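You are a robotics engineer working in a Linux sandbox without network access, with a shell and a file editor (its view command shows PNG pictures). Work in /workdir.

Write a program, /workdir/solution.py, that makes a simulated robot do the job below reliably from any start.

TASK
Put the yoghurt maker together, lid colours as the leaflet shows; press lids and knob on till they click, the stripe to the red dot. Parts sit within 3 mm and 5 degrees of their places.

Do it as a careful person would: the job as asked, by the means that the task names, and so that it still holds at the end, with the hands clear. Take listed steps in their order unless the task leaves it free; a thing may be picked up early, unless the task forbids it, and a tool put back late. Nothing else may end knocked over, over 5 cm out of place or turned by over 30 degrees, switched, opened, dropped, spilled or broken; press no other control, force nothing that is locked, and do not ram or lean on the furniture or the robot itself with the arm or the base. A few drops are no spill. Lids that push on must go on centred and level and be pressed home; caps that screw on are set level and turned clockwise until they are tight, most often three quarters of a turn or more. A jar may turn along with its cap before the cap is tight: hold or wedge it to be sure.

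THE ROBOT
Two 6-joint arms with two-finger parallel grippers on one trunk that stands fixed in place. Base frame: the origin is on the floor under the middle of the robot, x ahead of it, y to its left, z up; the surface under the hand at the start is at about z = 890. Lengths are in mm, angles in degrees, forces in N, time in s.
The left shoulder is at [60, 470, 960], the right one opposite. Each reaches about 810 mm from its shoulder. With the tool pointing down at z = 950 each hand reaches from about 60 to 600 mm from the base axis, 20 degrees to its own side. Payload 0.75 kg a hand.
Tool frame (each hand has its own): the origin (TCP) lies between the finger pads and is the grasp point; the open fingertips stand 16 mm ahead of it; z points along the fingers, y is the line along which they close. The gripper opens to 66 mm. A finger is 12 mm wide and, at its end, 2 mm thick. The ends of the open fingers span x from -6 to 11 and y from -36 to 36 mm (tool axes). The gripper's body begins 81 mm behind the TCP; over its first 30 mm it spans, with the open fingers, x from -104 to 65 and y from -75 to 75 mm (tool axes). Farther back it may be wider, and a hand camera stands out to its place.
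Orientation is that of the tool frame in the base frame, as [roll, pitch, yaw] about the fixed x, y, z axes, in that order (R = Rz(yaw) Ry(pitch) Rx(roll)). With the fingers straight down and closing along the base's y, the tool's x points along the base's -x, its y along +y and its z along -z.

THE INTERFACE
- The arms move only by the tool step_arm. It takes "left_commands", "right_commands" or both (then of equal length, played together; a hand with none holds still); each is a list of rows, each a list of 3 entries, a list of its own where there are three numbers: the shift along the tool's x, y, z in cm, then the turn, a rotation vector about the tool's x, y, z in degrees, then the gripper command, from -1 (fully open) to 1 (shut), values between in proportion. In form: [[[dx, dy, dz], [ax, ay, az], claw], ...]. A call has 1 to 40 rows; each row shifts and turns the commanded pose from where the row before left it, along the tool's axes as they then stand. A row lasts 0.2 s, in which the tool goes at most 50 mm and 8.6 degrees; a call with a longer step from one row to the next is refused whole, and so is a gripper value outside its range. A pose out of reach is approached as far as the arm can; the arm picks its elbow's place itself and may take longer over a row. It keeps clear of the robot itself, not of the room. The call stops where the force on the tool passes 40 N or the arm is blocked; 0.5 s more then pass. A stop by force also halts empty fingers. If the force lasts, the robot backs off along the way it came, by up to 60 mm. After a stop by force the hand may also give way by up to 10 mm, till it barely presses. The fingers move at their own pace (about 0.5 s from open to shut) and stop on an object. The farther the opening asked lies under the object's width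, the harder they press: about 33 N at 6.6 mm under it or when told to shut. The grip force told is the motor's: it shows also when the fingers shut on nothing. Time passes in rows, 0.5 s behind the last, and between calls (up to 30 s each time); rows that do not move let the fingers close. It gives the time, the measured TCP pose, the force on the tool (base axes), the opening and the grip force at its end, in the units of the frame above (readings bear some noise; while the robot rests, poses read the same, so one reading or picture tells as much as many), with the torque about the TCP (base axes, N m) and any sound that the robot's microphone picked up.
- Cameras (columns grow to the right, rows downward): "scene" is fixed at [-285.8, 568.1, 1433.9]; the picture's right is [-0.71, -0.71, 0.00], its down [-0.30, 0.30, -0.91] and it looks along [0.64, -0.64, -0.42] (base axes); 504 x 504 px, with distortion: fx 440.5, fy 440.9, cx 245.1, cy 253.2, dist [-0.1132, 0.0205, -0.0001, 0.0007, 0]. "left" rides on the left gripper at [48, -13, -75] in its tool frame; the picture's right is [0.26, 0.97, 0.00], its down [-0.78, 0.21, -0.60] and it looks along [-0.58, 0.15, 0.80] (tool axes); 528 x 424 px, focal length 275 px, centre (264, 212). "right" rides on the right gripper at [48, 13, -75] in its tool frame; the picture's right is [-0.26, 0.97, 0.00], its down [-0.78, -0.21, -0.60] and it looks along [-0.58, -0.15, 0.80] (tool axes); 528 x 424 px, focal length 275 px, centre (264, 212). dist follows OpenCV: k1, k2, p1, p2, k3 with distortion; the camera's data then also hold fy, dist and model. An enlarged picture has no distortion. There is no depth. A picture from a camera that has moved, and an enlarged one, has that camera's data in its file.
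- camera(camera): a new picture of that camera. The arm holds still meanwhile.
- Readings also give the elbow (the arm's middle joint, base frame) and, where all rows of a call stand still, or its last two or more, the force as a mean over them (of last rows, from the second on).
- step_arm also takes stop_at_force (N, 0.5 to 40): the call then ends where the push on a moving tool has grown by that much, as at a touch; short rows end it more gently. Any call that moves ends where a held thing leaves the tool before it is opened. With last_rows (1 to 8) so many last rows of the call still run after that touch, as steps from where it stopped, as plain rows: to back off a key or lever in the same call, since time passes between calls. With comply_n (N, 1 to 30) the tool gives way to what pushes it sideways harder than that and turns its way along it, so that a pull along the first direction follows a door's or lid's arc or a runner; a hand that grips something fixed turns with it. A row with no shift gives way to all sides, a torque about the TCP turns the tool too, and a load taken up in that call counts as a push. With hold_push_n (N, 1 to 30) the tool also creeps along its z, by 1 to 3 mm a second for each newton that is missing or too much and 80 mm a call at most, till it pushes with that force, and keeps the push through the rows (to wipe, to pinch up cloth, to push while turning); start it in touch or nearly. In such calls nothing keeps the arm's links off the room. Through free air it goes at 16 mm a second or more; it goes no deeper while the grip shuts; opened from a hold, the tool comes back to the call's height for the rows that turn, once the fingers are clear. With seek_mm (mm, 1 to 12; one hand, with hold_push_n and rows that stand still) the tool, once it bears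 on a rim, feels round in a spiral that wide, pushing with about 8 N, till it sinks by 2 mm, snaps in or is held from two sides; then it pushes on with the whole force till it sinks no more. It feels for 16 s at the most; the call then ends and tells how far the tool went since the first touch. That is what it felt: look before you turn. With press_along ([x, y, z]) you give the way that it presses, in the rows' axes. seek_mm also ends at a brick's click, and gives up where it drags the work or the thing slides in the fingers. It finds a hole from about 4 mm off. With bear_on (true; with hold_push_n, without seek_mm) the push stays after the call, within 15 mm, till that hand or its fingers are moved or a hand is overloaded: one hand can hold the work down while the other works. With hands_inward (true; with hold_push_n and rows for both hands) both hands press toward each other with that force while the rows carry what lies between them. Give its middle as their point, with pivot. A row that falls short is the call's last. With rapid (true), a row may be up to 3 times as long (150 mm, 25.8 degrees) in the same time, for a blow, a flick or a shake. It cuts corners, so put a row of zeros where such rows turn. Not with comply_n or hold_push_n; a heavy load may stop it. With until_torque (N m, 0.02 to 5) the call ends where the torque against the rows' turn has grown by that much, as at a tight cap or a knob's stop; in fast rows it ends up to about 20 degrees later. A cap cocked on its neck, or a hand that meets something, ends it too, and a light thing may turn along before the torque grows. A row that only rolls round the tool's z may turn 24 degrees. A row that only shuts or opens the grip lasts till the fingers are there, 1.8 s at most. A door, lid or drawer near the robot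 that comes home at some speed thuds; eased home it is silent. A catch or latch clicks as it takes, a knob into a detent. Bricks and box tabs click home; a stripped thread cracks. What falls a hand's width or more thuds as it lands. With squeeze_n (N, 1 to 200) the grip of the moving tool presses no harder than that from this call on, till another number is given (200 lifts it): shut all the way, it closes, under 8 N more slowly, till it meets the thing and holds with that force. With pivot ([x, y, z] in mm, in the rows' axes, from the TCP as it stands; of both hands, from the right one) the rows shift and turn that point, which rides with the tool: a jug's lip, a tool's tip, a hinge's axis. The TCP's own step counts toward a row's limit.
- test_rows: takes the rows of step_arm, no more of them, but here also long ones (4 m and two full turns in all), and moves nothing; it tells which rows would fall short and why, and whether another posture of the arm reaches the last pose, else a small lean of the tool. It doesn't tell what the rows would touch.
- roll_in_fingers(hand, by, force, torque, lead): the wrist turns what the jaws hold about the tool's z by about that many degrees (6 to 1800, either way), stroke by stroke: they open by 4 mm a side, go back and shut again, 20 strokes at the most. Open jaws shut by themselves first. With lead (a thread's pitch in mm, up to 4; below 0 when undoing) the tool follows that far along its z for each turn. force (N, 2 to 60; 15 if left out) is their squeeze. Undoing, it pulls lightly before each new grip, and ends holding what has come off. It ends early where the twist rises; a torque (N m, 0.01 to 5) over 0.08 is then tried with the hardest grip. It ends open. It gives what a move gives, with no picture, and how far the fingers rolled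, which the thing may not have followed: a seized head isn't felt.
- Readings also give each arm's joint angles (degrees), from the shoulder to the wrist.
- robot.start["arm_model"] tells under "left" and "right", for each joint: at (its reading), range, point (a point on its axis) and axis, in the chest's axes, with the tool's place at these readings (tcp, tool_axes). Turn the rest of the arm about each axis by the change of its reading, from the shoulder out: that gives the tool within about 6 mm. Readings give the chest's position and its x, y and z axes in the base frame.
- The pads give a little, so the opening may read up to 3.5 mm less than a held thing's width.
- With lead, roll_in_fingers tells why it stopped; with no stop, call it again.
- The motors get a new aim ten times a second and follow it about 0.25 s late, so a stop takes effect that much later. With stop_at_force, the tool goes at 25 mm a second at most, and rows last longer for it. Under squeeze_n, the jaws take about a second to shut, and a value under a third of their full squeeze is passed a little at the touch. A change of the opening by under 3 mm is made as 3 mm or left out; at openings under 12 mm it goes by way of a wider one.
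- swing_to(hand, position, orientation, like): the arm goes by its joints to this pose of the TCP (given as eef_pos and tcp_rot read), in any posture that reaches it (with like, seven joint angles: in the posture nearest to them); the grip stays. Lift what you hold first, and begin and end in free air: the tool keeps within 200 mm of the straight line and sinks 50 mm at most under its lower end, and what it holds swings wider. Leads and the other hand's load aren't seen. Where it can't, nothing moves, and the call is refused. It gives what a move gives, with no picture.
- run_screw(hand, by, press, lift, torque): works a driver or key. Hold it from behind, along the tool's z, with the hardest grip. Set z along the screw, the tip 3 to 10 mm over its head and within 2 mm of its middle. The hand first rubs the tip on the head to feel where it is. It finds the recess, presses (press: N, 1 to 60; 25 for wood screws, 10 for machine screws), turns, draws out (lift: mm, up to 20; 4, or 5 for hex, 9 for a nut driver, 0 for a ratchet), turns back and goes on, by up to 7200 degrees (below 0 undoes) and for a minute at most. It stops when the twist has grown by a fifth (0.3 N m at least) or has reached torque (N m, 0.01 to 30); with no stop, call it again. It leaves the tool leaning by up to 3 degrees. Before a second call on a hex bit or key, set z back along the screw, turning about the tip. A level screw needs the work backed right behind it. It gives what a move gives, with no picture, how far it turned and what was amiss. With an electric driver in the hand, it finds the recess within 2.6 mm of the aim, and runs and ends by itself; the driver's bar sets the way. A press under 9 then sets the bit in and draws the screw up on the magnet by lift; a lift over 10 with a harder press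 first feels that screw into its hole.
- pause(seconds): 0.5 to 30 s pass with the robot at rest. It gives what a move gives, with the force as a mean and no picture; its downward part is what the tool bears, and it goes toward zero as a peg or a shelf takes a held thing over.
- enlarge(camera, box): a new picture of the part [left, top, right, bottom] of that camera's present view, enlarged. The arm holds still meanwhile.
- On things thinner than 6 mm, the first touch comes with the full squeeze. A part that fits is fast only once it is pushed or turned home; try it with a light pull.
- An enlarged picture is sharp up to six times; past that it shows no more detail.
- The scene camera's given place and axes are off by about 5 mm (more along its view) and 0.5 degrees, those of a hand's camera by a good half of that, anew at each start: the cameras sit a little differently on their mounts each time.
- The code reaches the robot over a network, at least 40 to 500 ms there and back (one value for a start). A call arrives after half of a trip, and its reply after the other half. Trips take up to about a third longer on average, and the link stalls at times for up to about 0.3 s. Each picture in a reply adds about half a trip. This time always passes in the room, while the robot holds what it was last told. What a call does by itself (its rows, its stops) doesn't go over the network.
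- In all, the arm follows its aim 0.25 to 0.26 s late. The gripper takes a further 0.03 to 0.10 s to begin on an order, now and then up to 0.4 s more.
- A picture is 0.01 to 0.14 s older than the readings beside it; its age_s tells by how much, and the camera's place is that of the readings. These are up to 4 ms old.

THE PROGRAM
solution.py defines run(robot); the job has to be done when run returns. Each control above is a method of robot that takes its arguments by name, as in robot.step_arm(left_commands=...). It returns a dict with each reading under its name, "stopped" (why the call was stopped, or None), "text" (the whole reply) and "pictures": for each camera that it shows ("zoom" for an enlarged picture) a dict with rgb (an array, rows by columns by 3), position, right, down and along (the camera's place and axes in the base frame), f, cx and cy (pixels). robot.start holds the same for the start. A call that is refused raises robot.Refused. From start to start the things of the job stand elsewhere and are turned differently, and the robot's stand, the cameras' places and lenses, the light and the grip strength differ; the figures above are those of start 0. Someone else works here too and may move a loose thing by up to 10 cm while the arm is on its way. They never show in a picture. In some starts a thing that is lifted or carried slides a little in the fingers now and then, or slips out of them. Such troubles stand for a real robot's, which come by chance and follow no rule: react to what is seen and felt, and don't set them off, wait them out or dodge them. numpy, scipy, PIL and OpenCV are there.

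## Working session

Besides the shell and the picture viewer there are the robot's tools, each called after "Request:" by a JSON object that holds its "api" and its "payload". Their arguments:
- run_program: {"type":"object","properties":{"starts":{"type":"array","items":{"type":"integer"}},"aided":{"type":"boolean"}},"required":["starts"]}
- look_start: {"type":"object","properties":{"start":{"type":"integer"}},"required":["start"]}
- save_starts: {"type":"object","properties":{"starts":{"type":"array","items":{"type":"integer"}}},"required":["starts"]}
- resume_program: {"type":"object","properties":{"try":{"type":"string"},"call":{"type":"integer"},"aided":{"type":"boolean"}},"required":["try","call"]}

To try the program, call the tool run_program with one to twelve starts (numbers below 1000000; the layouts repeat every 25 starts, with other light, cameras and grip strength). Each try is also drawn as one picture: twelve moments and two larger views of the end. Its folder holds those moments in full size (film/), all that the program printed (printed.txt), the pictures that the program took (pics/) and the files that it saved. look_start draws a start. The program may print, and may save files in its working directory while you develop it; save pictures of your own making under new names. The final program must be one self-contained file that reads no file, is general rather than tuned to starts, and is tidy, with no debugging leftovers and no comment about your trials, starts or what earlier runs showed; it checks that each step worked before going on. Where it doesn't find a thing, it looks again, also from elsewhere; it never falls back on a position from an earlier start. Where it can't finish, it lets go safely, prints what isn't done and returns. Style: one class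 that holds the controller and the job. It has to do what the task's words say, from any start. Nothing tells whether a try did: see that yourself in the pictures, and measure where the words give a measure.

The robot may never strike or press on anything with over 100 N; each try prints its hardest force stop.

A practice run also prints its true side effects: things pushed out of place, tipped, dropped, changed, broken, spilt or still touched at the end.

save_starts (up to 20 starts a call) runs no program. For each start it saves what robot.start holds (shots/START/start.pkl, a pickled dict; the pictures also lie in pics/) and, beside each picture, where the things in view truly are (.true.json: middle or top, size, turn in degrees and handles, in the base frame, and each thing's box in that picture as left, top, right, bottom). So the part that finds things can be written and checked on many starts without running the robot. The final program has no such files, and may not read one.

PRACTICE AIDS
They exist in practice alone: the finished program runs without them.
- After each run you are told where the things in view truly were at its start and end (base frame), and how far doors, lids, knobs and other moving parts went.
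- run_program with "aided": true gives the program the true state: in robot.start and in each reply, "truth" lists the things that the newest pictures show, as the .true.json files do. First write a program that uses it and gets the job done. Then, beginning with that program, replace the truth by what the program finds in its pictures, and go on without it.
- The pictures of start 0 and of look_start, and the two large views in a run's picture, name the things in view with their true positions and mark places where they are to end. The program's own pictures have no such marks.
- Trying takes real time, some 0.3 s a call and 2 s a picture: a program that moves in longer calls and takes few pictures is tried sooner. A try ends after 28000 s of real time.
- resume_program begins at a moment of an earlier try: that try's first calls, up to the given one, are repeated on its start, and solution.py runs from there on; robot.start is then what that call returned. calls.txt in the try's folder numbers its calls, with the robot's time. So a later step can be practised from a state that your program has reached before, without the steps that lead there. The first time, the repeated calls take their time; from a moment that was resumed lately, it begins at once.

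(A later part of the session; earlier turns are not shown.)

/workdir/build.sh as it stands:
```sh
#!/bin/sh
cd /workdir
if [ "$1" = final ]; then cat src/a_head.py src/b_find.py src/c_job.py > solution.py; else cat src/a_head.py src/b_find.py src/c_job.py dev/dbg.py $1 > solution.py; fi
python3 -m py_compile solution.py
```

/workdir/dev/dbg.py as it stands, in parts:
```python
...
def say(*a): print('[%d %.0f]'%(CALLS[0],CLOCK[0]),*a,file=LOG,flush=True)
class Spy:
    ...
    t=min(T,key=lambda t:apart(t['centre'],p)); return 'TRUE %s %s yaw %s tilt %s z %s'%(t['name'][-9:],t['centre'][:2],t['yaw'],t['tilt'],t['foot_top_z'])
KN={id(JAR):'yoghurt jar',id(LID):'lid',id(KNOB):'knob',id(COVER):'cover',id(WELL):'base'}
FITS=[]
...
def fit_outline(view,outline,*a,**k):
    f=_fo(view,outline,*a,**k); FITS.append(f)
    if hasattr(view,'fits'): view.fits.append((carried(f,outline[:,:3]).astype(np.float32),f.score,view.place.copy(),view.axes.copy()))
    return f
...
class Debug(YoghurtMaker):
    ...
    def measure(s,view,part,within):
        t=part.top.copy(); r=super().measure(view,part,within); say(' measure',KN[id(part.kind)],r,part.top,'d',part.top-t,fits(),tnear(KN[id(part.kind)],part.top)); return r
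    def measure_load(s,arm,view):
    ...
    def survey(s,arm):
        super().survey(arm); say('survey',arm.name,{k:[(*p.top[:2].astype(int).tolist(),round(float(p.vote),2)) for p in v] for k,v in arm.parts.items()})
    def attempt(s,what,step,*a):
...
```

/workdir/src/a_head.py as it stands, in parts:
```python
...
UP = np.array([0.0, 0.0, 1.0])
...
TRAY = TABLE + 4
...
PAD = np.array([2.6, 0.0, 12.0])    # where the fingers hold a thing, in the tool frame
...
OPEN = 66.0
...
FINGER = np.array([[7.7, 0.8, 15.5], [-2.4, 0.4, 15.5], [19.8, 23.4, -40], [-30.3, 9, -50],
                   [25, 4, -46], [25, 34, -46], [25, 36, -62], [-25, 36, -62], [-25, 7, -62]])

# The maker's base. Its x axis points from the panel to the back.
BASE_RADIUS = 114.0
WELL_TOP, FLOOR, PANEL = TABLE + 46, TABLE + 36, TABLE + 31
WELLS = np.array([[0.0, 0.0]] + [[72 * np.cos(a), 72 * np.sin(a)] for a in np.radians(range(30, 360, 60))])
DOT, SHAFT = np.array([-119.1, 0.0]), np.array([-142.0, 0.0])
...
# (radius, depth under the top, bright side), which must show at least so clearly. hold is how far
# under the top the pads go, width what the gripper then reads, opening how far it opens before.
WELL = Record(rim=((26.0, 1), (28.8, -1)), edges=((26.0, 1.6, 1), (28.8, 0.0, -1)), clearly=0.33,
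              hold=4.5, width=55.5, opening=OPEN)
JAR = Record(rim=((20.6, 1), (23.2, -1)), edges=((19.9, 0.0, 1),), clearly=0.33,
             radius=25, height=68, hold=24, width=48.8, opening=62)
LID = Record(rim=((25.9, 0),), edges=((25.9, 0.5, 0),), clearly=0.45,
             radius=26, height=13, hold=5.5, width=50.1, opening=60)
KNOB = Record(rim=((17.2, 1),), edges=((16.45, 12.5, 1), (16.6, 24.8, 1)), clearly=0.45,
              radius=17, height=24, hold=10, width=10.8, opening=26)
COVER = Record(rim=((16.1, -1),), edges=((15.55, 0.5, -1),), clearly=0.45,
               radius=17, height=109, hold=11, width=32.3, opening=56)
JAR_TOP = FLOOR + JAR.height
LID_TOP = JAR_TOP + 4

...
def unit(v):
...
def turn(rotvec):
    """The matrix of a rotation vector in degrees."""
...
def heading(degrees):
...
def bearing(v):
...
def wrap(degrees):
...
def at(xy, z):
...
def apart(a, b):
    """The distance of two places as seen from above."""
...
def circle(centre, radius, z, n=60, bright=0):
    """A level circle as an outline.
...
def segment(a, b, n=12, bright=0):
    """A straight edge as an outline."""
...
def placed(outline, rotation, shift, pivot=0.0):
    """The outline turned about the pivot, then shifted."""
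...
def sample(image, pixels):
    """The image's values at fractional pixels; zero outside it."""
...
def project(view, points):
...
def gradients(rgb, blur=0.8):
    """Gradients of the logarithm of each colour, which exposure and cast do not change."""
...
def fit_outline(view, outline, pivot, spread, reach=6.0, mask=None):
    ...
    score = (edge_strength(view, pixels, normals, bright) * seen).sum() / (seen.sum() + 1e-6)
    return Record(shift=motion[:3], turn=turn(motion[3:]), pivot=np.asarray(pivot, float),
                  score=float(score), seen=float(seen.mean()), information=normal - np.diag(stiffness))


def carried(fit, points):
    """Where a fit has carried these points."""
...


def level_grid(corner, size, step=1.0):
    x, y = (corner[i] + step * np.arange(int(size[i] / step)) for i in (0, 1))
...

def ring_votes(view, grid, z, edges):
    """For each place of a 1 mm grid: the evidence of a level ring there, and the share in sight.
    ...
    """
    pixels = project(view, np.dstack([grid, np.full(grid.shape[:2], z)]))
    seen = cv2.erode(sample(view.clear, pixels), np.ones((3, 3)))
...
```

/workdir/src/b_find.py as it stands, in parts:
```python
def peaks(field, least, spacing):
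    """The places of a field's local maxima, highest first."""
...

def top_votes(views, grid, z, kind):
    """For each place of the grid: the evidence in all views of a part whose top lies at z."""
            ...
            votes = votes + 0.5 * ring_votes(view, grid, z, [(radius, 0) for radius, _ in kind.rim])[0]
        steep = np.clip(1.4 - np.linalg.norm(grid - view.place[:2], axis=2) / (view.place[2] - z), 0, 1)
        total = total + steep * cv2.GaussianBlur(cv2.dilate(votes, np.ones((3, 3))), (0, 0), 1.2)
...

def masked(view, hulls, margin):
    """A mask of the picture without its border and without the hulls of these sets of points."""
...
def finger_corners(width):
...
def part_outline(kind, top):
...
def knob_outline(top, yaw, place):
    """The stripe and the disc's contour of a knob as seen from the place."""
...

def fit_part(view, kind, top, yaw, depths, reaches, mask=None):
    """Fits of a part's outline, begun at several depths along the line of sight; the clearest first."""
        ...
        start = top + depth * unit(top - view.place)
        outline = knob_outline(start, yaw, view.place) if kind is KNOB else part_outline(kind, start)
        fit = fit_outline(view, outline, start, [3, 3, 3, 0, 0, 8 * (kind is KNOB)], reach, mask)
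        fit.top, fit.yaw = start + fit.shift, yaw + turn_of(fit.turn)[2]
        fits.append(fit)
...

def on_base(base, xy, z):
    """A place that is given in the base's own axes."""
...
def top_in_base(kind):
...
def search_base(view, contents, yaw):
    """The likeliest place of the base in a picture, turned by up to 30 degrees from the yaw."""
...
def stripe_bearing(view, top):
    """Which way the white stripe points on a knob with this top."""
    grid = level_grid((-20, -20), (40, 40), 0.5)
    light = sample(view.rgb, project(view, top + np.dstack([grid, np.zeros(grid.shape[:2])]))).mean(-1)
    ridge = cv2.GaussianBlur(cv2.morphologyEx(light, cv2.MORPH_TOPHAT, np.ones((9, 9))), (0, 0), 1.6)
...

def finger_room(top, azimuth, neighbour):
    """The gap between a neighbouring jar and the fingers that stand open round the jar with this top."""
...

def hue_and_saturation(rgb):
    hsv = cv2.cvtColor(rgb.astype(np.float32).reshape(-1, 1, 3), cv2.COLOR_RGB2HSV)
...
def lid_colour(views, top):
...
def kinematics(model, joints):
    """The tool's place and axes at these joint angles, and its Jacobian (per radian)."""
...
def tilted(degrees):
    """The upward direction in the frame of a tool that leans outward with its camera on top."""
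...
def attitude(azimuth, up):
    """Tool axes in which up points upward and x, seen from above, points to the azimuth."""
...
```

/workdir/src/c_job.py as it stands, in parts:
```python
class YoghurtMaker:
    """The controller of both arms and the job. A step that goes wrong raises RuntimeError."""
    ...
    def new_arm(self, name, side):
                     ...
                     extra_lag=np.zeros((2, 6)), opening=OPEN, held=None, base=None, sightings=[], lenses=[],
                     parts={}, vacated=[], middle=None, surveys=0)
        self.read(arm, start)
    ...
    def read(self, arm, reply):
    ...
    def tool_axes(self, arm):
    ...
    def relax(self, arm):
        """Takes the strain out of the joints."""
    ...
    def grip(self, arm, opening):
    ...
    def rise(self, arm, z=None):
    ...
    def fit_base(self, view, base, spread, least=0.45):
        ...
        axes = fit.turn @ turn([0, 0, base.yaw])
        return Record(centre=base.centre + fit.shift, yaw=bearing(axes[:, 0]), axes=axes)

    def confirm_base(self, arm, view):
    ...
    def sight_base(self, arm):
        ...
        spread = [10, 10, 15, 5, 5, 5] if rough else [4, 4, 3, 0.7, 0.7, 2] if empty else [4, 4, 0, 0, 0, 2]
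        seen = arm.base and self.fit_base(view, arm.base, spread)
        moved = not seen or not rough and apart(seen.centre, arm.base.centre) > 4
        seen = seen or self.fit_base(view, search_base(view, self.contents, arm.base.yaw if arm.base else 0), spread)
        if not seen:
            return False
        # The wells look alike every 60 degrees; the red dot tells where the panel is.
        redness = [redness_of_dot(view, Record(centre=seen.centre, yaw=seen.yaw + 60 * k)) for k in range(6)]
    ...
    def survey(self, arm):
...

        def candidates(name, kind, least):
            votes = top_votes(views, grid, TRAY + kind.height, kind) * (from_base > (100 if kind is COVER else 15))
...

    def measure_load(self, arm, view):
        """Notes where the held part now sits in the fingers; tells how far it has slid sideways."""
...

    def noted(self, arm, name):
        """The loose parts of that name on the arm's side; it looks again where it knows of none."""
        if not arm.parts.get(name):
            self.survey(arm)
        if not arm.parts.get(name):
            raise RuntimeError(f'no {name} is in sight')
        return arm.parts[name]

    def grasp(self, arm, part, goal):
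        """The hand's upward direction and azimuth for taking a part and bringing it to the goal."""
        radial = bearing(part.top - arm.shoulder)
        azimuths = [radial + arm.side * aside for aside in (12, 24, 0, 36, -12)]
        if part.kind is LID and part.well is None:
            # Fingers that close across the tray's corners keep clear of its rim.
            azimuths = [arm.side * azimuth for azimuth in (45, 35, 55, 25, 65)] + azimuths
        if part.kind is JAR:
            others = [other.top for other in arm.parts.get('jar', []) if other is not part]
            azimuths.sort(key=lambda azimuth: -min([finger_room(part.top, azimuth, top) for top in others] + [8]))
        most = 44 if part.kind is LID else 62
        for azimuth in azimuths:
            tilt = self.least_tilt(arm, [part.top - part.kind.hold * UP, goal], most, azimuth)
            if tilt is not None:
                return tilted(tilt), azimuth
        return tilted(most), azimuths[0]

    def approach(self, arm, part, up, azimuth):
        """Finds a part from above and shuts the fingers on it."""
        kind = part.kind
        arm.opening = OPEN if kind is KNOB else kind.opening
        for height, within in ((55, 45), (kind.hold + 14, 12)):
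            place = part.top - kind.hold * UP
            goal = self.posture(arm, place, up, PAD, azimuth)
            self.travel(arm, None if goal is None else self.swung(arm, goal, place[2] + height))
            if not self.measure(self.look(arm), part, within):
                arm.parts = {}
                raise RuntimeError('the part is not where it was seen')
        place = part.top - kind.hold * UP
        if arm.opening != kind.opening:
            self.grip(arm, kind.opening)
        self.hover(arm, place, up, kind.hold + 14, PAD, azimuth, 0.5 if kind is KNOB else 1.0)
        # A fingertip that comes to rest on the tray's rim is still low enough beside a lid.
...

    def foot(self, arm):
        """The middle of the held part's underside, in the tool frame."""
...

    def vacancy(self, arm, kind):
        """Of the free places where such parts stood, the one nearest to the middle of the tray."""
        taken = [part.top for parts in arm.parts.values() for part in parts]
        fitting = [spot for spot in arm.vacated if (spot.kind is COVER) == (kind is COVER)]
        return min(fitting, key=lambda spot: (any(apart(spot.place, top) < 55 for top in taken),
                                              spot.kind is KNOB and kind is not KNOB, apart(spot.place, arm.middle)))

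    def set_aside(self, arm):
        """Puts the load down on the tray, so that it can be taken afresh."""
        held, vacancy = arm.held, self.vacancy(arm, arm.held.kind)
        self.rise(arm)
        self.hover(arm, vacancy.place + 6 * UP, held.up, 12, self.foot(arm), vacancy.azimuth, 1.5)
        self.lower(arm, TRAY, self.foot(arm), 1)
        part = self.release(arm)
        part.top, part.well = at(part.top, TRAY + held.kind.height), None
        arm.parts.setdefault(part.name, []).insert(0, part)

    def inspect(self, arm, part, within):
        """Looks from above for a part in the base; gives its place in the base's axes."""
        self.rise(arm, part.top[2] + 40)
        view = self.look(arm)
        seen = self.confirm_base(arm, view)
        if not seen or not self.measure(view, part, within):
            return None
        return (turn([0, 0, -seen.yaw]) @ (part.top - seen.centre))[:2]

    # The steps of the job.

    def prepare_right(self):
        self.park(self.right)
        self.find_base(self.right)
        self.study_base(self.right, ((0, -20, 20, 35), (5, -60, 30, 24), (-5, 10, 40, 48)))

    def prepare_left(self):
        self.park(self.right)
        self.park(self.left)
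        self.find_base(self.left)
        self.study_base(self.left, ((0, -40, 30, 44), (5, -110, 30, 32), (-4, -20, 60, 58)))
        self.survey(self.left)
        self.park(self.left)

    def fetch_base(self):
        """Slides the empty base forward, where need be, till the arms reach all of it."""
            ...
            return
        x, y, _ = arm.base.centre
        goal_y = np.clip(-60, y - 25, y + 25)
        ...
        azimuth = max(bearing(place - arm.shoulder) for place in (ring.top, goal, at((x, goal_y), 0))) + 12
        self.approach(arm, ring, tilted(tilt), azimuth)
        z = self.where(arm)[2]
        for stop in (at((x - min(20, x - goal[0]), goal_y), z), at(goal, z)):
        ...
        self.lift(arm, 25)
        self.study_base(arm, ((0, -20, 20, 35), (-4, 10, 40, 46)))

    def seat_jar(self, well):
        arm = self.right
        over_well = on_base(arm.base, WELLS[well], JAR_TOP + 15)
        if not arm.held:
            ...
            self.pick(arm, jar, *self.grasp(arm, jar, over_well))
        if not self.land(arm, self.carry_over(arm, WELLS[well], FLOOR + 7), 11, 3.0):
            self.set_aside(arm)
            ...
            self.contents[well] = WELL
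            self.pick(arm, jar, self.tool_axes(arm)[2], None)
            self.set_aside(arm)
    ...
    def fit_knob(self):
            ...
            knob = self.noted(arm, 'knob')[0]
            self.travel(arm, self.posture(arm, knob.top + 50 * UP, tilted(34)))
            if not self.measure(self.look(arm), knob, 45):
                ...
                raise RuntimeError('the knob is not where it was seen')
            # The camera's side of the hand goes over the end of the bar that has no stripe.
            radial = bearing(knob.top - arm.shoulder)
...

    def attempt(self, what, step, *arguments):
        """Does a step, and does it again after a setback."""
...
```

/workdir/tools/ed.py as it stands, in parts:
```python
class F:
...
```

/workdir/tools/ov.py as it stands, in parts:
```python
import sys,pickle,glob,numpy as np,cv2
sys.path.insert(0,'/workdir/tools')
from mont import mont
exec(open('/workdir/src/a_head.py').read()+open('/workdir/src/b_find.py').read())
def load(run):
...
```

```bash
cd /workdir && cp -r src src_028 && cat tools/ed.py && cat > /tmp/e5.py <<'E'
import sys; sys.path.insert(0,'/workdir/tools')
from ed import F
with F('/workdir/src/a_head.py') as f:
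    f.sub("""JAR_TOP = FLOOR + JAR.height
""","""LYING = Record(clearly=0.4, radius=40, height=50, hold=25, width=48.8, opening=OPEN)      # a jar on its side
JAR_TOP = FLOOR + JAR.height
""")
    f.between("def carried(fit, points):","def level_grid(","")
    f.sub("""    return Record(shift=motion[:3], turn=turn(motion[3:]), pivot=np.asarray(pivot, float),
                  score=float(score), seen=float(seen.mean()), information=normal - np.diag(stiffness))
""","""    return Record(shift=motion[:3], turn=turn(motion[3:]), score=float(score), seen=float(seen.mean()))
""")
    f.sub("""def ring_votes(view""","""def raised_grid(grid, z):
    return np.dstack([grid, np.full(grid.shape[:2], z)])


def ring_votes(view""")
    f.sub("project(view, np.dstack([grid, np.full(grid.shape[:2], z)]))","project(view, raised_grid(grid, z))")
with F('/workdir/src/b_find.py') as f:
    f.sub("top + np.dstack([grid, np.zeros(grid.shape[:2])])","top + raised_grid(grid, 0)")
    f.sub("""def top_votes(views""","""def steepness(view, grid, z):
    \"\"\"For each place of the grid at the level z: from 0 to 1, how steeply the view looks down on it.\"\"\"
    return np.clip(1.4 - np.linalg.norm(grid - view.place[:2], axis=2) / (view.place[2] - z), 0, 1)


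def top_votes(views""")
    f.sub("steep = np.clip(1.4 - np.linalg.norm(grid - view.place[:2], axis=2) / (view.place[2] - z), 0, 1)","steep = steepness(view, grid, z)")
    f.sub("""def masked(view""","""def lying_votes(views, grid, z):
    \"\"\"For each place of the grid: the evidence of a lying jar whose axis is at z, and the axis' bearing.

    Such a jar is an oblong that is greener than what it lies on.
    \"\"\"
    slopes, weight = 0.0, 0.02
    for view in views:
        pixels = project(view, raised_grid(grid, z))
        light = np.log(sample(view.rgb, pixels).astype(np.float32) + 12)
        tint = cv2.GaussianBlur(light[..., 1] - light[..., 0], (0, 0), 2.5)
        trust = cv2.erode(sample(view.clear, pixels), np.ones((11, 11))) * steepness(view, grid, z) ** 3
        slope = np.array(np.gradient(tint))
        slopes, weight = slopes + trust * slope / (np.linalg.norm(slope, axis=0) + 0.004), weight + trust
    offsets, yaws, votes = level_grid((-50, -50), (101, 101)), np.arange(0, 180, 10), []
    for yaw in yaws:
        inside = (np.abs(offsets @ turn([0, 0, yaw])[:2, :2]) < (JAR.height / 2 + 1, JAR.radius + 1)).all(-1)
        kernel = np.array(np.gradient(cv2.GaussianBlur(inside.astype(float), (0, 0), 1.5)))
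        kernel /= np.linalg.norm(kernel, axis=0).sum()
        votes.append(sum(cv2.filter2D(slope / weight, -1, part, borderType=cv2.BORDER_CONSTANT)
                         for slope, part in zip(slopes, kernel)))
    return np.max(votes, 0), yaws[np.argmax(votes, 0)]


def masked(view""")
    f.sub("""def fit_part(view""","""def lying_outline(top, yaw, place):
    \"\"\"The contour and the shoulder of a lying jar, its mouth toward the yaw, as seen from the place.\"\"\"
    axes, middle = attitude(yaw + 180, tilted(-90))[:, [2, 1, 0]] * [-1, 1, 1], top - JAR.radius * UP
    axes = np.array([-UP, heading(yaw + 90), heading(yaw)]).T
    eye = (place - middle) @ axes
    pieces = []
    for radius, start, end in ((25, -34, 22), (23, 22, 34)):
        for side in (-1, 1):
            edge = radius * heading(bearing(eye) + side * np.degrees(np.arccos(radius / apart(eye, (0, 0)))))
            pieces.append(segment(at(edge, start), at(edge, end), 20))
    for radius, along, face in ((25, -34, -1), (24, 22, 0), (23, 34, 1)):
        ring = circle((0, 0), radius, along, 48)
        pieces.append(ring[(ring[:, :2] @ eye[:2] > radius ** 2) != (face * (eye[2] - along) > 0)])
    return placed(np.vstack(pieces), axes, middle)


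def fit_part(view""".replace("""    axes, middle = attitude(yaw + 180, tilted(-90))[:, [2, 1, 0]] * [-1, 1, 1], top - JAR.radius * UP
    axes = np.array([-UP, heading(yaw + 90), heading(yaw)]).T
""","""    axes, middle = np.array([-UP, heading(yaw + 90), heading(yaw)]).T, top - JAR.radius * UP
"""))
    f.sub("""        outline = knob_outline(start, yaw, view.place) if kind is KNOB else part_outline(kind, start)
        fit = fit_outline(view, outline, start, [3, 3, 3, 0, 0, 8 * (kind is KNOB)], reach, mask)
""","""        unround = knob_outline if kind is KNOB else lying_outline if kind is LYING else None
        outline = unround(start, yaw, view.place) if unround else part_outline(kind, start)
        fit = fit_outline(view, outline, start, [3, 3, 3, 0, 0, 8 if unround else 0], reach, mask)
""")
with F('/workdir/dev/dbg.py') as f:
    f.sub("carried(f,outline[:,:3])","((outline[:,:3]-a[0])@f.turn.T+a[0]+f.shift)")
E
python /tmp/e5.py && cat > tools/t15.py <<'E'
import sys; sys.path.insert(0,'/workdir/tools')
from ov import *
import time
def revive(v):
    v.rgb=img(v)[...,::-1].copy(); v.gradients=gradients(v.rgb)
    arm=D['arms'][0 if v.side=='right' else 1]
    place,axes,_=kinematics(arm.model,v.readings+arm.offsets)
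    v.clear=masked(v,[c@axes.T+place for c in finger_corners(v.width)],4); return v
if __name__=='__main__':
  ims=[]
  for r,groups,c,m in (('027_start9',((187,197),(330,341),(343,354),(356,366)),(539,-259,919),158),('026_start0',((212,222),(286,296),(300,313),(322,334)),(633,-451,919),-83)):
    D=load('/workdir/runs/'+r)
    for a,b in groups:
        V=[revive(v) for v in D['views'] if a<=v.call<=b][-6:]
        grid=level_grid((295,-680),(620,800)); t=time.time()
        votes,yaws=lying_votes(V,grid,919)
        votes*=np.linalg.norm(grid-D['arms'][0].base.centre[:2],axis=2)>130
        print(r,len(V),'%.1fs'%(time.time()-t),[(*grid[i].astype(int).tolist(),round(float(votes[i]),2),int(yaws[i])) for i in peaks(votes,0.15,22)[:8]])
        for v in V:
            if apart(v.place,c)<150:
                out=[]
                for y in (m,m+180):
                    f=fit_part(v,LYING,np.array(c)+25*UP,y,(0,),(3,8))[0]; out.append('%.2f/%.2f %s %.0f'%(f.score,f.seen,f.top.round(),f.yaw))
                print('   ',v.call,out)
E
python tools/t15.py
```

```text
class F:
    def __init__(s,p): s.p='/workdir/'+p; s.t=open(s.p).read()
    def __enter__(s): return s
    def __exit__(s,e,*a):
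        if e is None: open(s.p,'w').write(s.t)
    def sub(s,a,b,all=False):
        assert s.t.count(a)>=1,a
        assert all or s.t.count(a)==1,('many',a)
        s.t=s.t.replace(a,b)
    def between(s,a,b,new):
        i=s.t.index(a); j=s.t.index(b,i) if b else len(s.t); s.t=s.t[:i]+new+s.t[j:]Traceback (most recent call last):
  File "/tmp/e5.py", line 3, in <module>
    with F('/workdir/src/a_head.py') as f:
         ~^^^^^^^^^^^^^^^^^^^^^^^^^^
  File "/workdir/tools/ed.py", line 2, in __init__
    def __init__(s,p): s.p='/workdir/'+p; s.t=open(s.p).read()
                                              ~~~~^^^^^
FileNotFoundError: [Errno 2] No such file or directory: '/workdir//workdir/src/a_head.py'
python3.13: can't open file '/workdir/tools/t15.py': [Errno 2] No such file or directory
```

```bash
cd /workdir && sed -i "s#F('/workdir/#F('#" /tmp/e5.py && python /tmp/e5.py && cat > tools/t15.py <<'E'
import sys; sys.path.insert(0,'/workdir/tools')
from ov import *
import time
def revive(D,v):
    v.rgb=img(v)[...,::-1].copy(); v.gradients=gradients(v.rgb)
    arm=D['arms'][0 if v.side=='right' else 1]
    place,axes,_=kinematics(arm.model,v.readings+arm.offsets)
    v.clear=masked(v,[c@axes.T+place for c in finger_corners(v.width)],4); return v
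if __name__=='__main__':
  ims=[]
  for r,groups,c,m in (('027_start9',((187,197),(330,341),(343,354),(356,366)),(539,-259,919),158),('026_start0',((212,222),(286,296),(300,313),(322,334)),(633,-451,919),-83)):
    D=load('/workdir/runs/'+r)
    for a,b in groups:
        V=[revive(D,v) for v in D['views'] if a<=v.call<=b][-6:]
        grid=level_grid((295,-680),(620,800)); t=time.time()
        votes,yaws=lying_votes(V,grid,919)
        votes*=np.linalg.norm(grid-D['arms'][0].base.centre[:2],axis=2)>130
        print(r,len(V),'%.1fs'%(time.time()-t),[(*grid[i].astype(int).tolist(),round(float(votes[i]),2),int(yaws[i])) for i in peaks(votes,0.15,22)[:8]])
        for v in V:
            if apart(v.place,c)<150:
                out=[]
                for y in (m,m+180):
                    f=fit_part(v,LYING,np.array(c)+25*UP,y,(0,),(3,8))[0]; out.append('%.2f/%.2f %s %.0f'%(f.score,f.seen,f.top.round(),f.yaw))
                print('   ',v.call,out)
E
python tools/t15.py
```

```text
027_start9 6 0.8s [(536, -264, 0.65, 160), (383, -400, 0.47, 90), (463, -400, 0.44, 90), (778, -415, 0.31, 0), (623, -220, 0.28, 50), (381, -292, 0.28, 30), (449, -329, 0.25, 20), (690, -253, 0.24, 90)]
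    193 ['0.40/1.00 [ 537. -264.  941.] 159', '0.39/1.00 [ 537. -262.  941.] 341']
    195 ['0.38/0.76 [ 538. -259.  942.] 147', '0.29/0.92 [ 538. -261.  942.] 334']
027_start9 6 0.7s [(536, -264, 0.65, 160), (383, -400, 0.48, 90), (463, -401, 0.43, 90), (372, -286, 0.3, 80), (689, -251, 0.25, 90), (450, -330, 0.25, 20), (738, -225, 0.22, 30), (389, -472, 0.21, 0)]
    337 ['0.30/1.00 [ 538. -261.  941.] 154', '0.38/1.00 [ 538. -262.  943.] 338']
    339 ['0.37/0.71 [ 538. -259.  942.] 148', '0.28/0.88 [ 538. -262.  944.] 335']
027_start9 6 0.7s [(538, -266, 0.62, 160), (461, -401, 0.48, 90), (384, -401, 0.46, 90), (409, -469, 0.3, 0), (371, -306, 0.3, 90), (460, -468, 0.27, 0), (614, -468, 0.27, 0), (387, 59, 0.27, 100)]
    348 ['0.30/0.96 [ 538. -260.  940.] 154', '0.29/0.96 [ 539. -259.  942.] 333']
    350 ['0.43/0.14 [ 538. -263.  944.] 154', '0.35/0.31 [ 539. -262.  944.] 334']
    352 ['0.27/0.89 [ 541. -259.  942.] 160', '0.34/0.86 [ 541. -262.  934.] 334']
    354 ['0.37/0.82 [ 534. -262.  938.] 158', '0.32/0.92 [ 536. -262.  938.] 335']
027_start9 6 0.8s [(535, -266, 0.62, 160), (385, -403, 0.45, 90), (464, -403, 0.45, 90), (332, -122, 0.31, 0), (375, -281, 0.3, 80), (335, -468, 0.29, 170), (483, -472, 0.29, 0), (378, -471, 0.28, 0)]
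    362 ['0.40/0.82 [ 538. -266.  941.] 158', '0.46/0.60 [ 539. -266.  941.] 343']
    364 ['0.41/1.00 [ 536. -266.  940.] 157', '0.26/1.00 [ 539. -260.  940.] 331']
026_start0 6 0.7s [(632, -449, 0.62, 100), (370, -439, 0.47, 100), (471, -474, 0.47, 110), (629, -257, 0.34, 80), (383, -357, 0.32, 0), (460, -384, 0.21, 90), (342, -105, 0.21, 0), (579, -518, 0.19, 0)]
    220 ['0.36/0.09 [ 634. -452.  944.] -81', '0.47/0.18 [ 632. -452.  944.] 101']
    222 ['0.50/1.00 [ 632. -450.  941.] -83', '0.44/1.00 [ 641. -453.  946.] 84']
026_start0 6 0.7s [(632, -448, 0.62, 100), (370, -439, 0.47, 100), (470, -475, 0.46, 110), (383, -357, 0.32, 0), (342, -105, 0.22, 0), (466, -383, 0.21, 130), (525, -519, 0.2, 0), (411, -517, 0.2, 0)]
    294 ['0.00/0.00 [ 633. -451.  944.] -83', '0.00/0.00 [ 633. -451.  944.] 97']
    296 ['0.46/1.00 [ 632. -452.  942.] -82', '0.45/1.00 [ 641. -453.  947.] 86']
026_start0 6 0.8s [(635, -457, 0.63, 100), (373, -437, 0.47, 120), (460, -471, 0.42, 70), (383, -354, 0.3, 0), (550, 52, 0.28, 80), (331, -50, 0.28, 90), (334, -93, 0.27, 100), (335, -267, 0.24, 90)]
    313 ['0.41/0.35 [ 632. -453.  944.] -83', '0.30/0.70 [ 632. -452.  945.] 100']
026_start0 6 0.7s [(632, -451, 0.62, 100), (369, -438, 0.48, 90), (462, -473, 0.45, 70), (393, -359, 0.32, 150), (333, -92, 0.27, 100), (327, -51, 0.25, 90), (337, -272, 0.24, 90), (390, -514, 0.23, 0)]
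    328 ['0.41/1.00 [ 636. -451.  945.] -78', '0.42/1.00 [ 636. -451.  944.] 98']
    334 ['0.34/1.00 [ 634. -452.  942.] -78', '0.37/1.00 [ 631. -452.  944.] 99']
```

```bash
cd /workdir && cat > /tmp/e6.py <<'E'
import sys; sys.path.insert(0,'/workdir/tools')
from ed import F
with F('src/a_head.py') as f:
    f.sub("""
# The maker's base.""","""# Points on the outside of the fingers' rail and of the housings before and behind it.
BODY = np.array([(x, y, -72) for x in (-25, 25) for y in range(-75, 76, 25)]
                + [(x, y, z) for x, z in ((62, -72), (-80, -100), (-104, -115)) for y in (-25, 0, 25)])
ROOM = 8.0                          # the gap that the hand should keep from other things

# The maker's base.""")
with F('src/b_find.py') as f:
    f.between("def finger_room(","def hue_and_saturation","""def hand_points(opening):
    \"\"\"Points on the outside of the hand, in the tool frame.\"\"\"
    shares = np.linspace(0, 1, 6)[:, None]
    edges = [tip + shares * (root + [0, side * opening / 2, 0] - tip)
             for side, corners in zip((-1, 1), finger_corners(opening))
             for tip, root in zip(corners, ((22, side * 24, -44), (-28, side * 22, -55)))]
    return np.vstack(edges + [BODY])


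def least_gap(points, cylinders):
    \"\"\"How near the points come to upright cylinders, given as rows of x, y, radius and top.\"\"\"
    sideways = np.linalg.norm(points[:, None, :2] - cylinders[:, :2], axis=2) - cylinders[:, 2]
    return np.maximum(sideways, points[:, 2:] - cylinders[:, 3]).min()


""")
with F('src/c_job.py') as f:
    f.sub("parts={}, vacated=[], middle=None, surveys=0)","parts={}, vacated=[], middle=None, surveys=0, unconfirmed=[], failed_grasps=[])")
    f.sub("""        return Record(centre=base.centre + fit.shift, yaw=bearing(axes[:, 0]), axes=axes)
""","""        return Record(centre=base.centre + fit.shift, yaw=bearing(axes[:, 0]), axes=axes, score=fit.score)
""")
    f.between("        seen = arm.base and self.fit_base(view, arm.base, spread)","        if not seen:\n            return False","""        seen = arm.base and self.fit_base(view, arm.base, spread)
        elsewhere = self.fit_base(view, search_base(view, self.contents, arm.base.yaw if arm.base else 0), spread)
        moved = not seen or not rough and apart(seen.centre, arm.base.centre) > 4
        if elsewhere and (not seen or elsewhere.score > seen.score + 0.08):
            seen, moved = elsewhere, True
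""")
    f.between("        def candidates(name, kind, least):","    def measure_load(","""        def candidates(name, kind, least, others=()):
            z, yaws = TRAY + kind.height, np.zeros(grid.shape[:2])
            if kind is LYING:
                votes, yaws = lying_votes(views, grid, z - JAR.radius)
            else:
                votes = top_votes(views, grid, z, kind)
            for part in arm.unconfirmed:
                votes -= 0.15 * (part.kind is kind) * (np.linalg.norm(grid - part.top[:2], axis=2) < 20)
            tops = [(at(grid[i], z), i) for i in peaks(votes * (from_base > kind.bulk - 10), least, 22)]
            return [Record(name=name, kind=kind, top=top, yaw=yaws[i], well=None, vote=votes[i]) for top, i in tops
                    if all(apart(top, other.top) > 0.7 * (kind.bulk + other.kind.bulk) for other in others)]

        arm.parts = {}
        for lid in candidates(None, LID, 0.55):
            lid.name = lid_colour(views, lid.top)
            arm.parts.setdefault(lid.name, [lid])
        if arm is self.left:
            arm.parts['cover'] = candidates('cover', COVER, 0.5, self.loose(arm))[:1]
        else:
            arm.parts['knob'] = candidates('knob', KNOB, 0.5, self.loose(arm))[:1]
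            missing = sum(kind is WELL for kind in self.contents)
            arm.parts['jar'] = jars = candidates('jar', JAR, 0.25, self.loose(arm))[:missing]
            if len(jars) < missing:
                jars += candidates('jar', LYING, 0.3, self.loose(arm))[:missing - len(jars)]
        if arm.middle is None and self.loose(arm):
            arm.middle = np.mean([part.top for part in self.loose(arm)], 0)

    @staticmethod
    def loose(arm):
        return [part for parts in arm.parts.values() for part in parts]

    def measure(self, view, part, within):
        \"\"\"Finds a part near its noted place and notes where it is. Tells whether it was found.\"\"\"
        kind = part.kind
        border = within + 50
        grid = level_grid(part.top[:2] - border, (2 * border, 2 * border))
        near = np.linalg.norm(grid - part.top[:2], axis=2) < within
        if kind is LYING:
            votes, yaws = lying_votes([view], grid, part.top[2] - JAR.radius)
        else:
            votes = top_votes([view], grid, part.top[2], kind)
        for i in peaks(votes * near, 0.15, 12)[:3]:
            top = at(grid[i], part.top[2])
            if kind is LYING:
                fit = fit_lying(view, top, yaws[i])
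            else:
                fit = fit_part(view, kind, top, stripe_bearing(view, top) if kind is KNOB else 0, (-4, 0, 4, 8), [3])[0]
            # Glass has faint edges, so for a jar the votes count as well.
            clear = max(fit.score, votes[i] if kind is JAR or kind is LYING else 0) > kind.clearly
            if clear and fit.seen > 0.5 and (kind is not LID or lid_colour([view], fit.top) == part.name):
                part.top, part.yaw = fit.top, fit.yaw
                return True
        return False

""")
    f.between("    def noted(self, arm, name):","    def foot(self, arm):","""    def noted(self, arm, name):
        \"\"\"The loose parts of that name on the arm's side; it looks again where it knows of none.\"\"\"
        if not arm.parts.get(name):
            self.survey(arm)
        if not arm.parts.get(name):
            arm.unconfirmed = []
            raise RuntimeError(f'no {name} is in sight')
        return arm.parts[name]

    def roomiest(self, arm, place, opening, attitudes):
        \"\"\"Of the attitudes (up, azimuth): the first that gives the hand room at a place, else the best.\"\"\"
        base = arm.base
        things = [(*base.centre[:2], BASE_RADIUS, WELL_TOP), (*on_base(base, SHAFT, 0)[:2], 52, PANEL)]
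        things += [(*on_base(base, xy, 0)[:2], LID.bulk, top_in_base(kind)) for xy, kind in zip(WELLS, self.contents)]
        things += [(*part.top[:2], part.kind.bulk, part.top[2] - 20 * (part.kind is COVER)) for part in self.loose(arm)]
        things = np.array([thing for thing in things if apart(thing, place) > 15])
        best, most = None, -np.inf
        for up, azimuth in attitudes:
            room = min(least_gap(place + (hand_points(opening) - PAD) @ attitude(azimuth, up).T, things), ROOM)
            room -= 3 * sum(apart(place, spot) < 30 and abs(wrap(azimuth - tried)) < 20
                            for spot, tried in arm.failed_grasps)
            if room > most:
                best, most = (up, azimuth), room
            if room == ROOM:
                break
        if best is None:
            raise RuntimeError(f'the place is beyond the reach of the {arm.name} arm')
        return best

    def grasp(self, arm, part, goal):
        \"\"\"The hand's upward direction and azimuth for taking a part and bringing it to the goal.\"\"\"
        place, radial = part.top - part.kind.hold * UP, bearing(part.top - arm.shoulder)
        azimuths = [radial + arm.side * aside for aside in (*range(12, 100, 12), *range(-12, -100, -12))]
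        if part.kind is LID and part.well is None:
            # Fingers that close across the tray's corners keep clear of its rim.
            azimuths = [arm.side * azimuth for azimuth in (45, 35, 55, 25, 65)] + azimuths
        tilts = (self.least_tilt(arm, [place, goal], 44 if part.kind is LID else 62, azimuth) for azimuth in azimuths)
        attitudes = ((tilted(tilt), azimuth) for tilt, azimuth in zip(tilts, azimuths) if tilt is not None)
        return self.roomiest(arm, place, part.kind.opening, attitudes)

    def sight(self, arm, part, up, azimuth, height, within):
        \"\"\"Goes so high over a part and finds it from there; tells how far it is from its noted place.\"\"\"
        place = part.top - part.kind.hold * UP
        goal = self.posture(arm, place, up, PAD, azimuth)
        self.travel(arm, None if goal is None else self.swung(arm, goal, place[2] + height))
        if not self.measure(self.look(arm), part, within):
            arm.unconfirmed.append(part)
            arm.parts = {}
            raise RuntimeError('the part is not where it was seen')
        return apart(part.top, place)

    def seize(self, arm, part, up, azimuth):
        \"\"\"Comes down on a part and shuts the fingers on it.\"\"\"
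        kind = part.kind
        place = part.top - kind.hold * UP
        if arm.opening != kind.opening:
            self.grip(arm, kind.opening)
        self.hover(arm, place, up, kind.hold + 14, PAD, azimuth, 0.5 if kind is KNOB else 1.0)
        # A fingertip that comes to rest on the tray's rim is still low enough beside a lid.
        above = self.lower(arm, place[2])
        if above < (4 if kind is KNOB or kind is WELL else 6):
            if above > 2:
                self.relax(arm)
            self.grip(arm, 0)
        if abs(arm.width - kind.width) > 3 or arm.opening != 0:
            arm.failed_grasps.append((place, azimuth))
            arm.parts = {}
            raise RuntimeError('the fingers did not shut on the part')

    def pick(self, arm, part, up, azimuth):
        kind = part.kind
        arm.opening = OPEN if kind is KNOB else kind.opening
        if self.sight(arm, part, up, azimuth, 55, 45) > 12:
            raise RuntimeError('the part had moved')
        self.sight(arm, part, up, azimuth, kind.hold + 14, 12)
        self.seize(arm, part, up, azimuth)
        place, axes, _ = kinematics(arm.model, arm.joints)
        if part.top[2] < TRAY + kind.height + 12:
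            arm.vacated.append(Record(kind=kind, place=at(part.top, TRAY)))
        self.take_up(arm, part, axes.T @ (part.top - place) * [1, 0, 1], axes[2])

    def take_up(self, arm, part, top, up):
        \"\"\"Lifts the part in the fingers, whose top and upward direction are given in the tool frame.\"\"\"
        arm.held = Record(kind=part.kind, part=part, top=top, up=up)
        for parts in arm.parts.values():
            parts[:] = [other for other in parts if other is not part]
        self.lift(arm, 20)
        self.rise(arm)

""")
    f.between("    def vacancy(self, arm, kind):","    def inspect(","""    def vacancy(self, arm, kind):
        \"\"\"Of the free places where such parts stood, the one nearest to the middle of the tray.\"\"\"
        def rank(spot):
            taken = any(apart(spot.place, part.top) < kind.bulk + part.kind.bulk + 3 for part in self.loose(arm))
            return taken, spot.kind is KNOB and kind is not KNOB, apart(spot.place, arm.middle)
        fitting = [spot for spot in arm.vacated if (spot.kind is COVER) == (kind is COVER)]
        return min(fitting, key=rank).place

    def set_aside(self, arm, turned=0):
        \"\"\"Puts the load down on the tray, with the hand turned about so far, to be taken afresh.\"\"\"
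        held, place = arm.held, self.vacancy(arm, arm.held.kind)
        radial = bearing(place - arm.shoulder)
        azimuths = (radial + turned + arm.side * way * aside for aside in range(12, 180, 12) for way in (1, -1))
        attitudes = ((held.up, azimuth) for azimuth in azimuths
                     if self.posture(arm, place, held.up, self.foot(arm), azimuth) is not None)
        _, azimuth = self.roomiest(arm, place + (PAD - self.foot(arm)) @ held.up * UP, held.kind.opening, attitudes)
        self.rise(arm)
        self.hover(arm, place + 6 * UP, held.up, 12, self.foot(arm), azimuth, 1.5)
        self.lower(arm, TRAY, self.foot(arm), 1)
        part = self.release(arm)
        part.top, part.well = at(part.top, TRAY + held.kind.height), None
        arm.parts.setdefault(part.name, []).insert(0, part)

    def turn_up(self, arm, jar):
        \"\"\"Stands a lying jar up or, where the hand cannot lean over its mouth, lays it down mouth first.\"\"\"
        place = jar.top - jar.kind.hold * UP
        arm.opening = OPEN
        for within in (45, 12):
            tilt = self.least_tilt(arm, [place + 50 * UP], 62)
            self.sight(arm, jar, tilted(tilt or 62), None, 50, within)
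            place = jar.top - jar.kind.hold * UP
        mouth = heading(jar.yaw)
        choices = [turn(roll * mouth) @ attitude(jar.yaw, tilted(-lean)) * [flip, flip, 1]
                   for lean in (45, 35, 15, -5, -25, -45) for roll in (0, 15, -15, 30, -30) for flip in (1, -1)]
        attitudes = ((axes[2], bearing(axes[:, 0])) for axes in choices
                     if self.posture(arm, place, axes[2], PAD, bearing(axes[:, 0])) is not None)
        up, azimuth = self.roomiest(arm, place, OPEN, attitudes)
        self.seize(arm, jar, up, azimuth)
        mouth = unit(mouth @ attitude(azimuth, up) * [1, 0, 1])
        if mouth[2] < -0.5:
            jar.kind, up = JAR, mouth
        else:
            up = np.sign(mouth[0]) * np.array([mouth[2], 0, -mouth[0]])
        self.take_up(arm, jar, PAD + up * jar.kind.height / 2, up)
        self.set_aside(arm, 180 * (mouth[0] < 0 if jar.kind is JAR else mouth[0] > 0))

""")
    f.between("    def fetch_base(self):","        x, y, _ = arm.base.centre","""    def base_is_near(self):
        centre = self.right.base.centre
        return apart(centre, self.right.shoulder) < 608 and apart(centre, self.left.shoulder) < 708

    def fetch_base(self):
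        \"\"\"Slides the empty base forward, where need be, till the arms reach all of it.\"\"\"
        arm = self.right
        if self.base_is_near():
            return
        if arm.held:
            self.set_aside(arm)
        self.study_base(arm, ((0, -20, 20, 35),))
""")
    f.sub("""        self.approach(arm, ring, tilted(tilt), azimuth)
""","""        for height in (55, 18):
            self.sight(arm, ring, tilted(tilt), azimuth, height, 8)
        self.seize(arm, ring, tilted(tilt), azimuth)
""")
    f.sub("""        self.study_base(arm, ((0, -20, 20, 35), (-4, 10, 40, 46)))
""","""        self.study_base(arm, ((0, -20, 20, 35), (-4, 10, 40, 46)))
        if not self.base_is_near():
            raise RuntimeError('the base is still too far away')
""")
    f.between("        over_well = on_base(arm.base, WELLS[well], JAR_TOP + 15)","        if not self.land(arm, self.carry_over(arm, WELLS[well], FLOOR + 7)","""        if self.contents[0] is WELL:
            self.fetch_base()
        if not arm.held:
            jar = min(self.noted(arm, 'jar'), key=lambda part: (part.kind is LYING, apart(part.top, arm.shoulder)))
            for _ in range(4):
                if jar.kind is LYING:
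                    self.turn_up(arm, jar)
            if jar.kind is LYING:
                raise RuntimeError('the jar still lies on its side')
            self.pick(arm, jar, *self.grasp(arm, jar, on_base(arm.base, WELLS[well], JAR_TOP + 15)))
""")
    f.sub("self.pick(arm, jar, self.tool_axes(arm)[2], None)","self.pick(arm, jar, self.tool_axes(arm)[2], bearing(self.tool_axes(arm)[:, 0]))")
    f.between("            self.travel(arm, self.posture(arm, knob.top + 50 * UP, tilted(34)))","            # The camera's side","""            self.sight(arm, knob, tilted(34), None, 60, 45)
""")
with F('src/a_head.py') as f:
    f.sub("""# under the top the pads go, width what the gripper then reads, opening how far it opens before.
""","""# under the top the pads go, width what the gripper then reads, opening how far it opens before.
# bulk is the radius of the room that the part takes up on the table.
""")
    f.sub("radius=25, height=68,","radius=25, bulk=25, height=68,")
    f.sub("radius=26, height=13,","radius=26, bulk=26, height=13,")
    f.sub("radius=17, height=24,","radius=17, bulk=17, height=24,")
    f.sub("radius=17, height=109,","radius=17, bulk=110, height=109,")
    f.sub("radius=40, height=50,","radius=40, bulk=40, height=50,")
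with F('src/b_find.py') as f:
    f.sub("""def on_base(""","""def fit_lying(view, top, yaw):
    \"\"\"The fit of a lying jar whose mouth points to the yaw or away from it.\"\"\"
    return max((fit_part(view, LYING, top, way, (0, 4), (3, 8))[0] for way in (yaw, yaw + 180)), key=lambda fit: fit.score)


def on_base(""")
with F('dev/dbg.py') as f:
    f.sub("KN={id(JAR):'yoghurt jar',","KN={id(LYING):'yoghurt jar',id(JAR):'yoghurt jar',")
    f.sub("say(' measure',KN[id(part.kind)],r,part.top,","say(' measure',KN[id(part.kind)],'LYING %.0f'%part.yaw if part.kind is LYING else '',r,part.top,")
    f.sub("[(*p.top[:2].astype(int).tolist(),round(float(p.vote),2)) for p in v]","[(*p.top[:2].astype(int).tolist(),round(float(p.vote),2),*['L'][:p.kind is LYING]) for p in v]")
    f.sub("    def attempt(s","""    def roomiest(s,arm,place,opening,attitudes):
        n=[0]
        def cnt():
            for a in attitudes: n[0]+=1; yield a
        up,az=super().roomiest(arm,place,opening,cnt())
        if n[0]>1 or up[0]<0.5: say(' roomiest tried',n[0],'up',up,'az-radial %.0f'%wrap(az-bearing(place-arm.shoulder)))
        return up,az
    def attempt(s""")
E
python /tmp/e6.py && ./build.sh && cat > /tmp/mc.py <<'E'
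import sys,pickle; sys.path.insert(0,'/workdir/tools')
from ov import *
exec(open('/workdir/src/c_job.py').read())
class R: start=pickle.load(open('/workdir/shots/0/start.pkl','rb'))
job=YoghurtMaker(R); import time
rng=np.random.default_rng(0)
_lg=least_gap; G=[]
def least_gap(p,c): G.append(_lg(p,c)); return G[-1]
def P(name,kind,xy): return Record(name=name,kind=kind,top=at(xy,TRAY+kind.height),well=None)
def trial(arm,parts,box,pick,goal):
    while True:
        i=pick(); a=rng.uniform(0,360); r=rng.uniform(30,100); q=parts[i].top+r*heading(a)
        if box[0]<q[0]<box[1] and box[2]<q[1]<box[3] and all(apart(q,o.top)>o.kind.bulk+parts[i].kind.bulk+5 for j,o in enumerate(parts) if j!=i): break
    parts[i].top=q; arm.parts={'x':parts}; G.clear(); t=time.time()
    try: up,az=job.grasp(arm,parts[i],goal)
    except RuntimeError: return q,None,None,None
    return q[:2].round(),round(max(G),1),round(wrap(az-bearing(q-arm.shoulder))),round(np.degrees(np.arcsin(up[0]))),round(time.time()-t,1)
base=Record(centre=np.array([470,-50,936.]),yaw=0); job.left.base=job.right.base=base
job.contents=[JAR]*7
res=[trial(job.left,[P('a',LID,(385,140)),P('b',LID,(385,230)),P('c',LID,(385,320)),P('cover',COVER,(555,230))],(365,650,122,340),lambda:rng.integers(3),np.array([450,20,1014.])) for _ in range(120)]
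print('left lids',[r for r in res if r[1] is None or r[1]<8]); print(sorted(r[2] for r in res)[::6], max(r[4] for r in res))
job.contents=[JAR]*1+[WELL]*6
def rp(): return [P('j',JAR,(x,y)) for x,y in ((465,-265),(545,-350),(545,-435),(545,-265),(625,-265),(625,-350),(625,-435))]+[P('l',LID,(x,y)) for x,y in ((385,-265),(385,-350),(385,-435),(465,-435))]+[P('k',KNOB,(465,-350))]
res=[trial(job.right,rp(),(365,650,-460,-240),lambda:rng.integers(4),np.array([500,0,1014.])) for _ in range(60)]
print('jars',[r for r in res if r[1] is None or r[1]<8]); print(sorted(r[2] for r in res)[::4], max(r[4] for r in res))
E
python /tmp/mc.py
```

```text
Traceback (most recent call last):
  File "/tmp/mc.py", line 20, in <module>
    res=[trial(job.left,[P('a',LID,(385,140)),P('b',LID,(385,230)),P('c',LID,(385,320)),P('cover',COVER,(555,230))],(365,650,122,340),lambda:rng.integers(3),np.array([450,20,1014.])) for _ in range(120)]
         ~~~~~^^^^^^^^^^^^^^^^^^^^^^^^^^^^^^^^^^^^^^^^^^^^^^^^^^^^^^^^^^^^^^^^^^^^^^^^^^^^^^^^^^^^^^^^^^^^^^^^^^^^^^^^^^^^^^^^^^^^^^^^^^^^^^^^^^^^^^^^^^^^^^^^^^^^^^^^^^^^^^^^^^^^^^^^
  File "/tmp/mc.py", line 15, in trial
    try: up,az=job.grasp(arm,parts[i],goal)
               ~~~~~~~~~^^^^^^^^^^^^^^^^^^^
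  File "<string>", line 491, in grasp
  File "<string>", line 471, in roomiest
  File "<string>", line 466, in hand_points
TypeError: can only concatenate tuple (not "list") to tuple
```

```bash
cd /workdir && python - <<'E'
import sys; sys.path.insert(0,'/workdir/tools')
from ed import F
with F('src/b_find.py') as f:
    f.between("    shares = np.linspace(0, 1, 6)[:, None]\n    edges","def least_gap","""    finger = np.vstack([np.linspace(FINGER[0], (22, 24, -44), 6), np.linspace(FINGER[1], (-28, 22, -55), 6)])
    return np.vstack([(finger + [0, opening / 2, 0]) * [1, side, 1] for side in (-1, 1)] + [BODY])


""")
E
./build.sh && python /tmp/mc.py
```

```text
left lids [(array([409., 175.]), np.float64(6.9), 96, 34, 0.0), (array([407., 174.]), np.float64(7.8), 96, 34, 0.0)]
[-60, -28, -26, -24, -24, -23, -21, -21, -19, -15, -12, -3, 6, 16, 24, 36, 72, 84, 96, 96] 0.0
jars [(array([ 580., -310.]), np.float64(2.1), -48, 34, 0.0), (array([ 575., -377.]), np.float64(7.9), 36, 34, 0.0), (array([ 580., -307.]), np.float64(2.2), 12, 34, 0.2), (array([ 572., -401.]), np.float64(7.6), -60, 34, 0.0), (array([ 574., -317.]), np.float64(7.9), -72, 34, 0.0), (array([ 575., -403.]), np.float64(7.4), -60, 34, 0.0), (array([ 585., -310.]), np.float64(-2.2), 12, 34, 0.2), (array([ 578., -388.]), np.float64(2.1), 24, 34, 0.0)]
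[-72, -72, -48, 12, 12, 12, 12, 12, 12, 12, 12, 24, 36, 72, 84] 0.2
```

```bash
cd /workdir && cat > dev/x_drop.py <<'E'

class Drop(Debug):
    drops=0
    rng=np.random.default_rng(int(abs(hash(0))))
    def carry_over(s,arm,spot,z,azimuth=None):
        left=sum(k is WELL for k in s.contents)
        if arm.held.kind is JAR and (left==2 and s.drops==0 or left==1 and s.drops<5):
            s.drops+=1; rng=s.rng; held=arm.held; ym=arm.middle[1]
            for _ in range(200):
                P=np.array([rng.uniform(530,640),ym+rng.uniform(-75,75),934.]) if rng.random()<0.75 else np.array([rng.uniform(710,760),ym+rng.uniform(-75,30),932.])
                if any(apart(P,p.top)<85 for p in s.loose(arm)): continue
                d=rng.uniform(0,360); m=np.sin(np.radians(62))*heading(d)+np.cos(np.radians(62))*UP
                R0=Rotation.align_vectors([m],[held.up])[0].as_matrix(); mid=held.top-34*held.up
                As=sorted((turn(a*m)@R0 for a in range(0,360,10)),key=lambda A:A[2,2])
                As=[A for A in As if A[2,2]<-0.6 and s.posture(arm,P,A[2],mid,bearing(A[:,0])) is not None]
                if As: break
            A=As[0]; say('!! DROP',P,'mouth %.0f'%wrap(d))
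            s.hover(arm,P,A[2],15,mid,bearing(A[:,0]),5); s.lower(arm,P[2],mid,1)
            arm.held=None; arm.parts={}; s.grip(arm,OPEN); s.lift(arm,30)
            raise RuntimeError('dropped on purpose')
        return super().carry_over(arm,spot,z,azimuth)
    def prepare_left(s): pass
    def read_leaflet(s): pass
    def fit_lid(s,w): pass
    def fit_knob(s): pass
    def fit_cover(s): pass
    def far_first(s,arm): s.plan=['']*7; return super().far_first(s.right)
_D=Debug
def run(robot):
    Drop.rng=np.random.default_rng(int(abs(robot.start['right_eef_pos'][0]*1000+robot.start['right_eef_pos'][1]*10)))
    job=Drop(Spy(robot)); t=time.process_time()
    try: job.work()
    finally:
        for v in VIEWS:
            for k in('gradients','clear','beside_fingers','rgb'): vars(v).pop(k,None)
        pickle.dump(dict(views=VIEWS,moves=MOVES,arms=[job.right,job.left]),open('dump.pkl','wb')); say('end cpu',time.process_time()-t,job.plan)
E
./build.sh dev/x_drop.py
```

```text
(no output)
```

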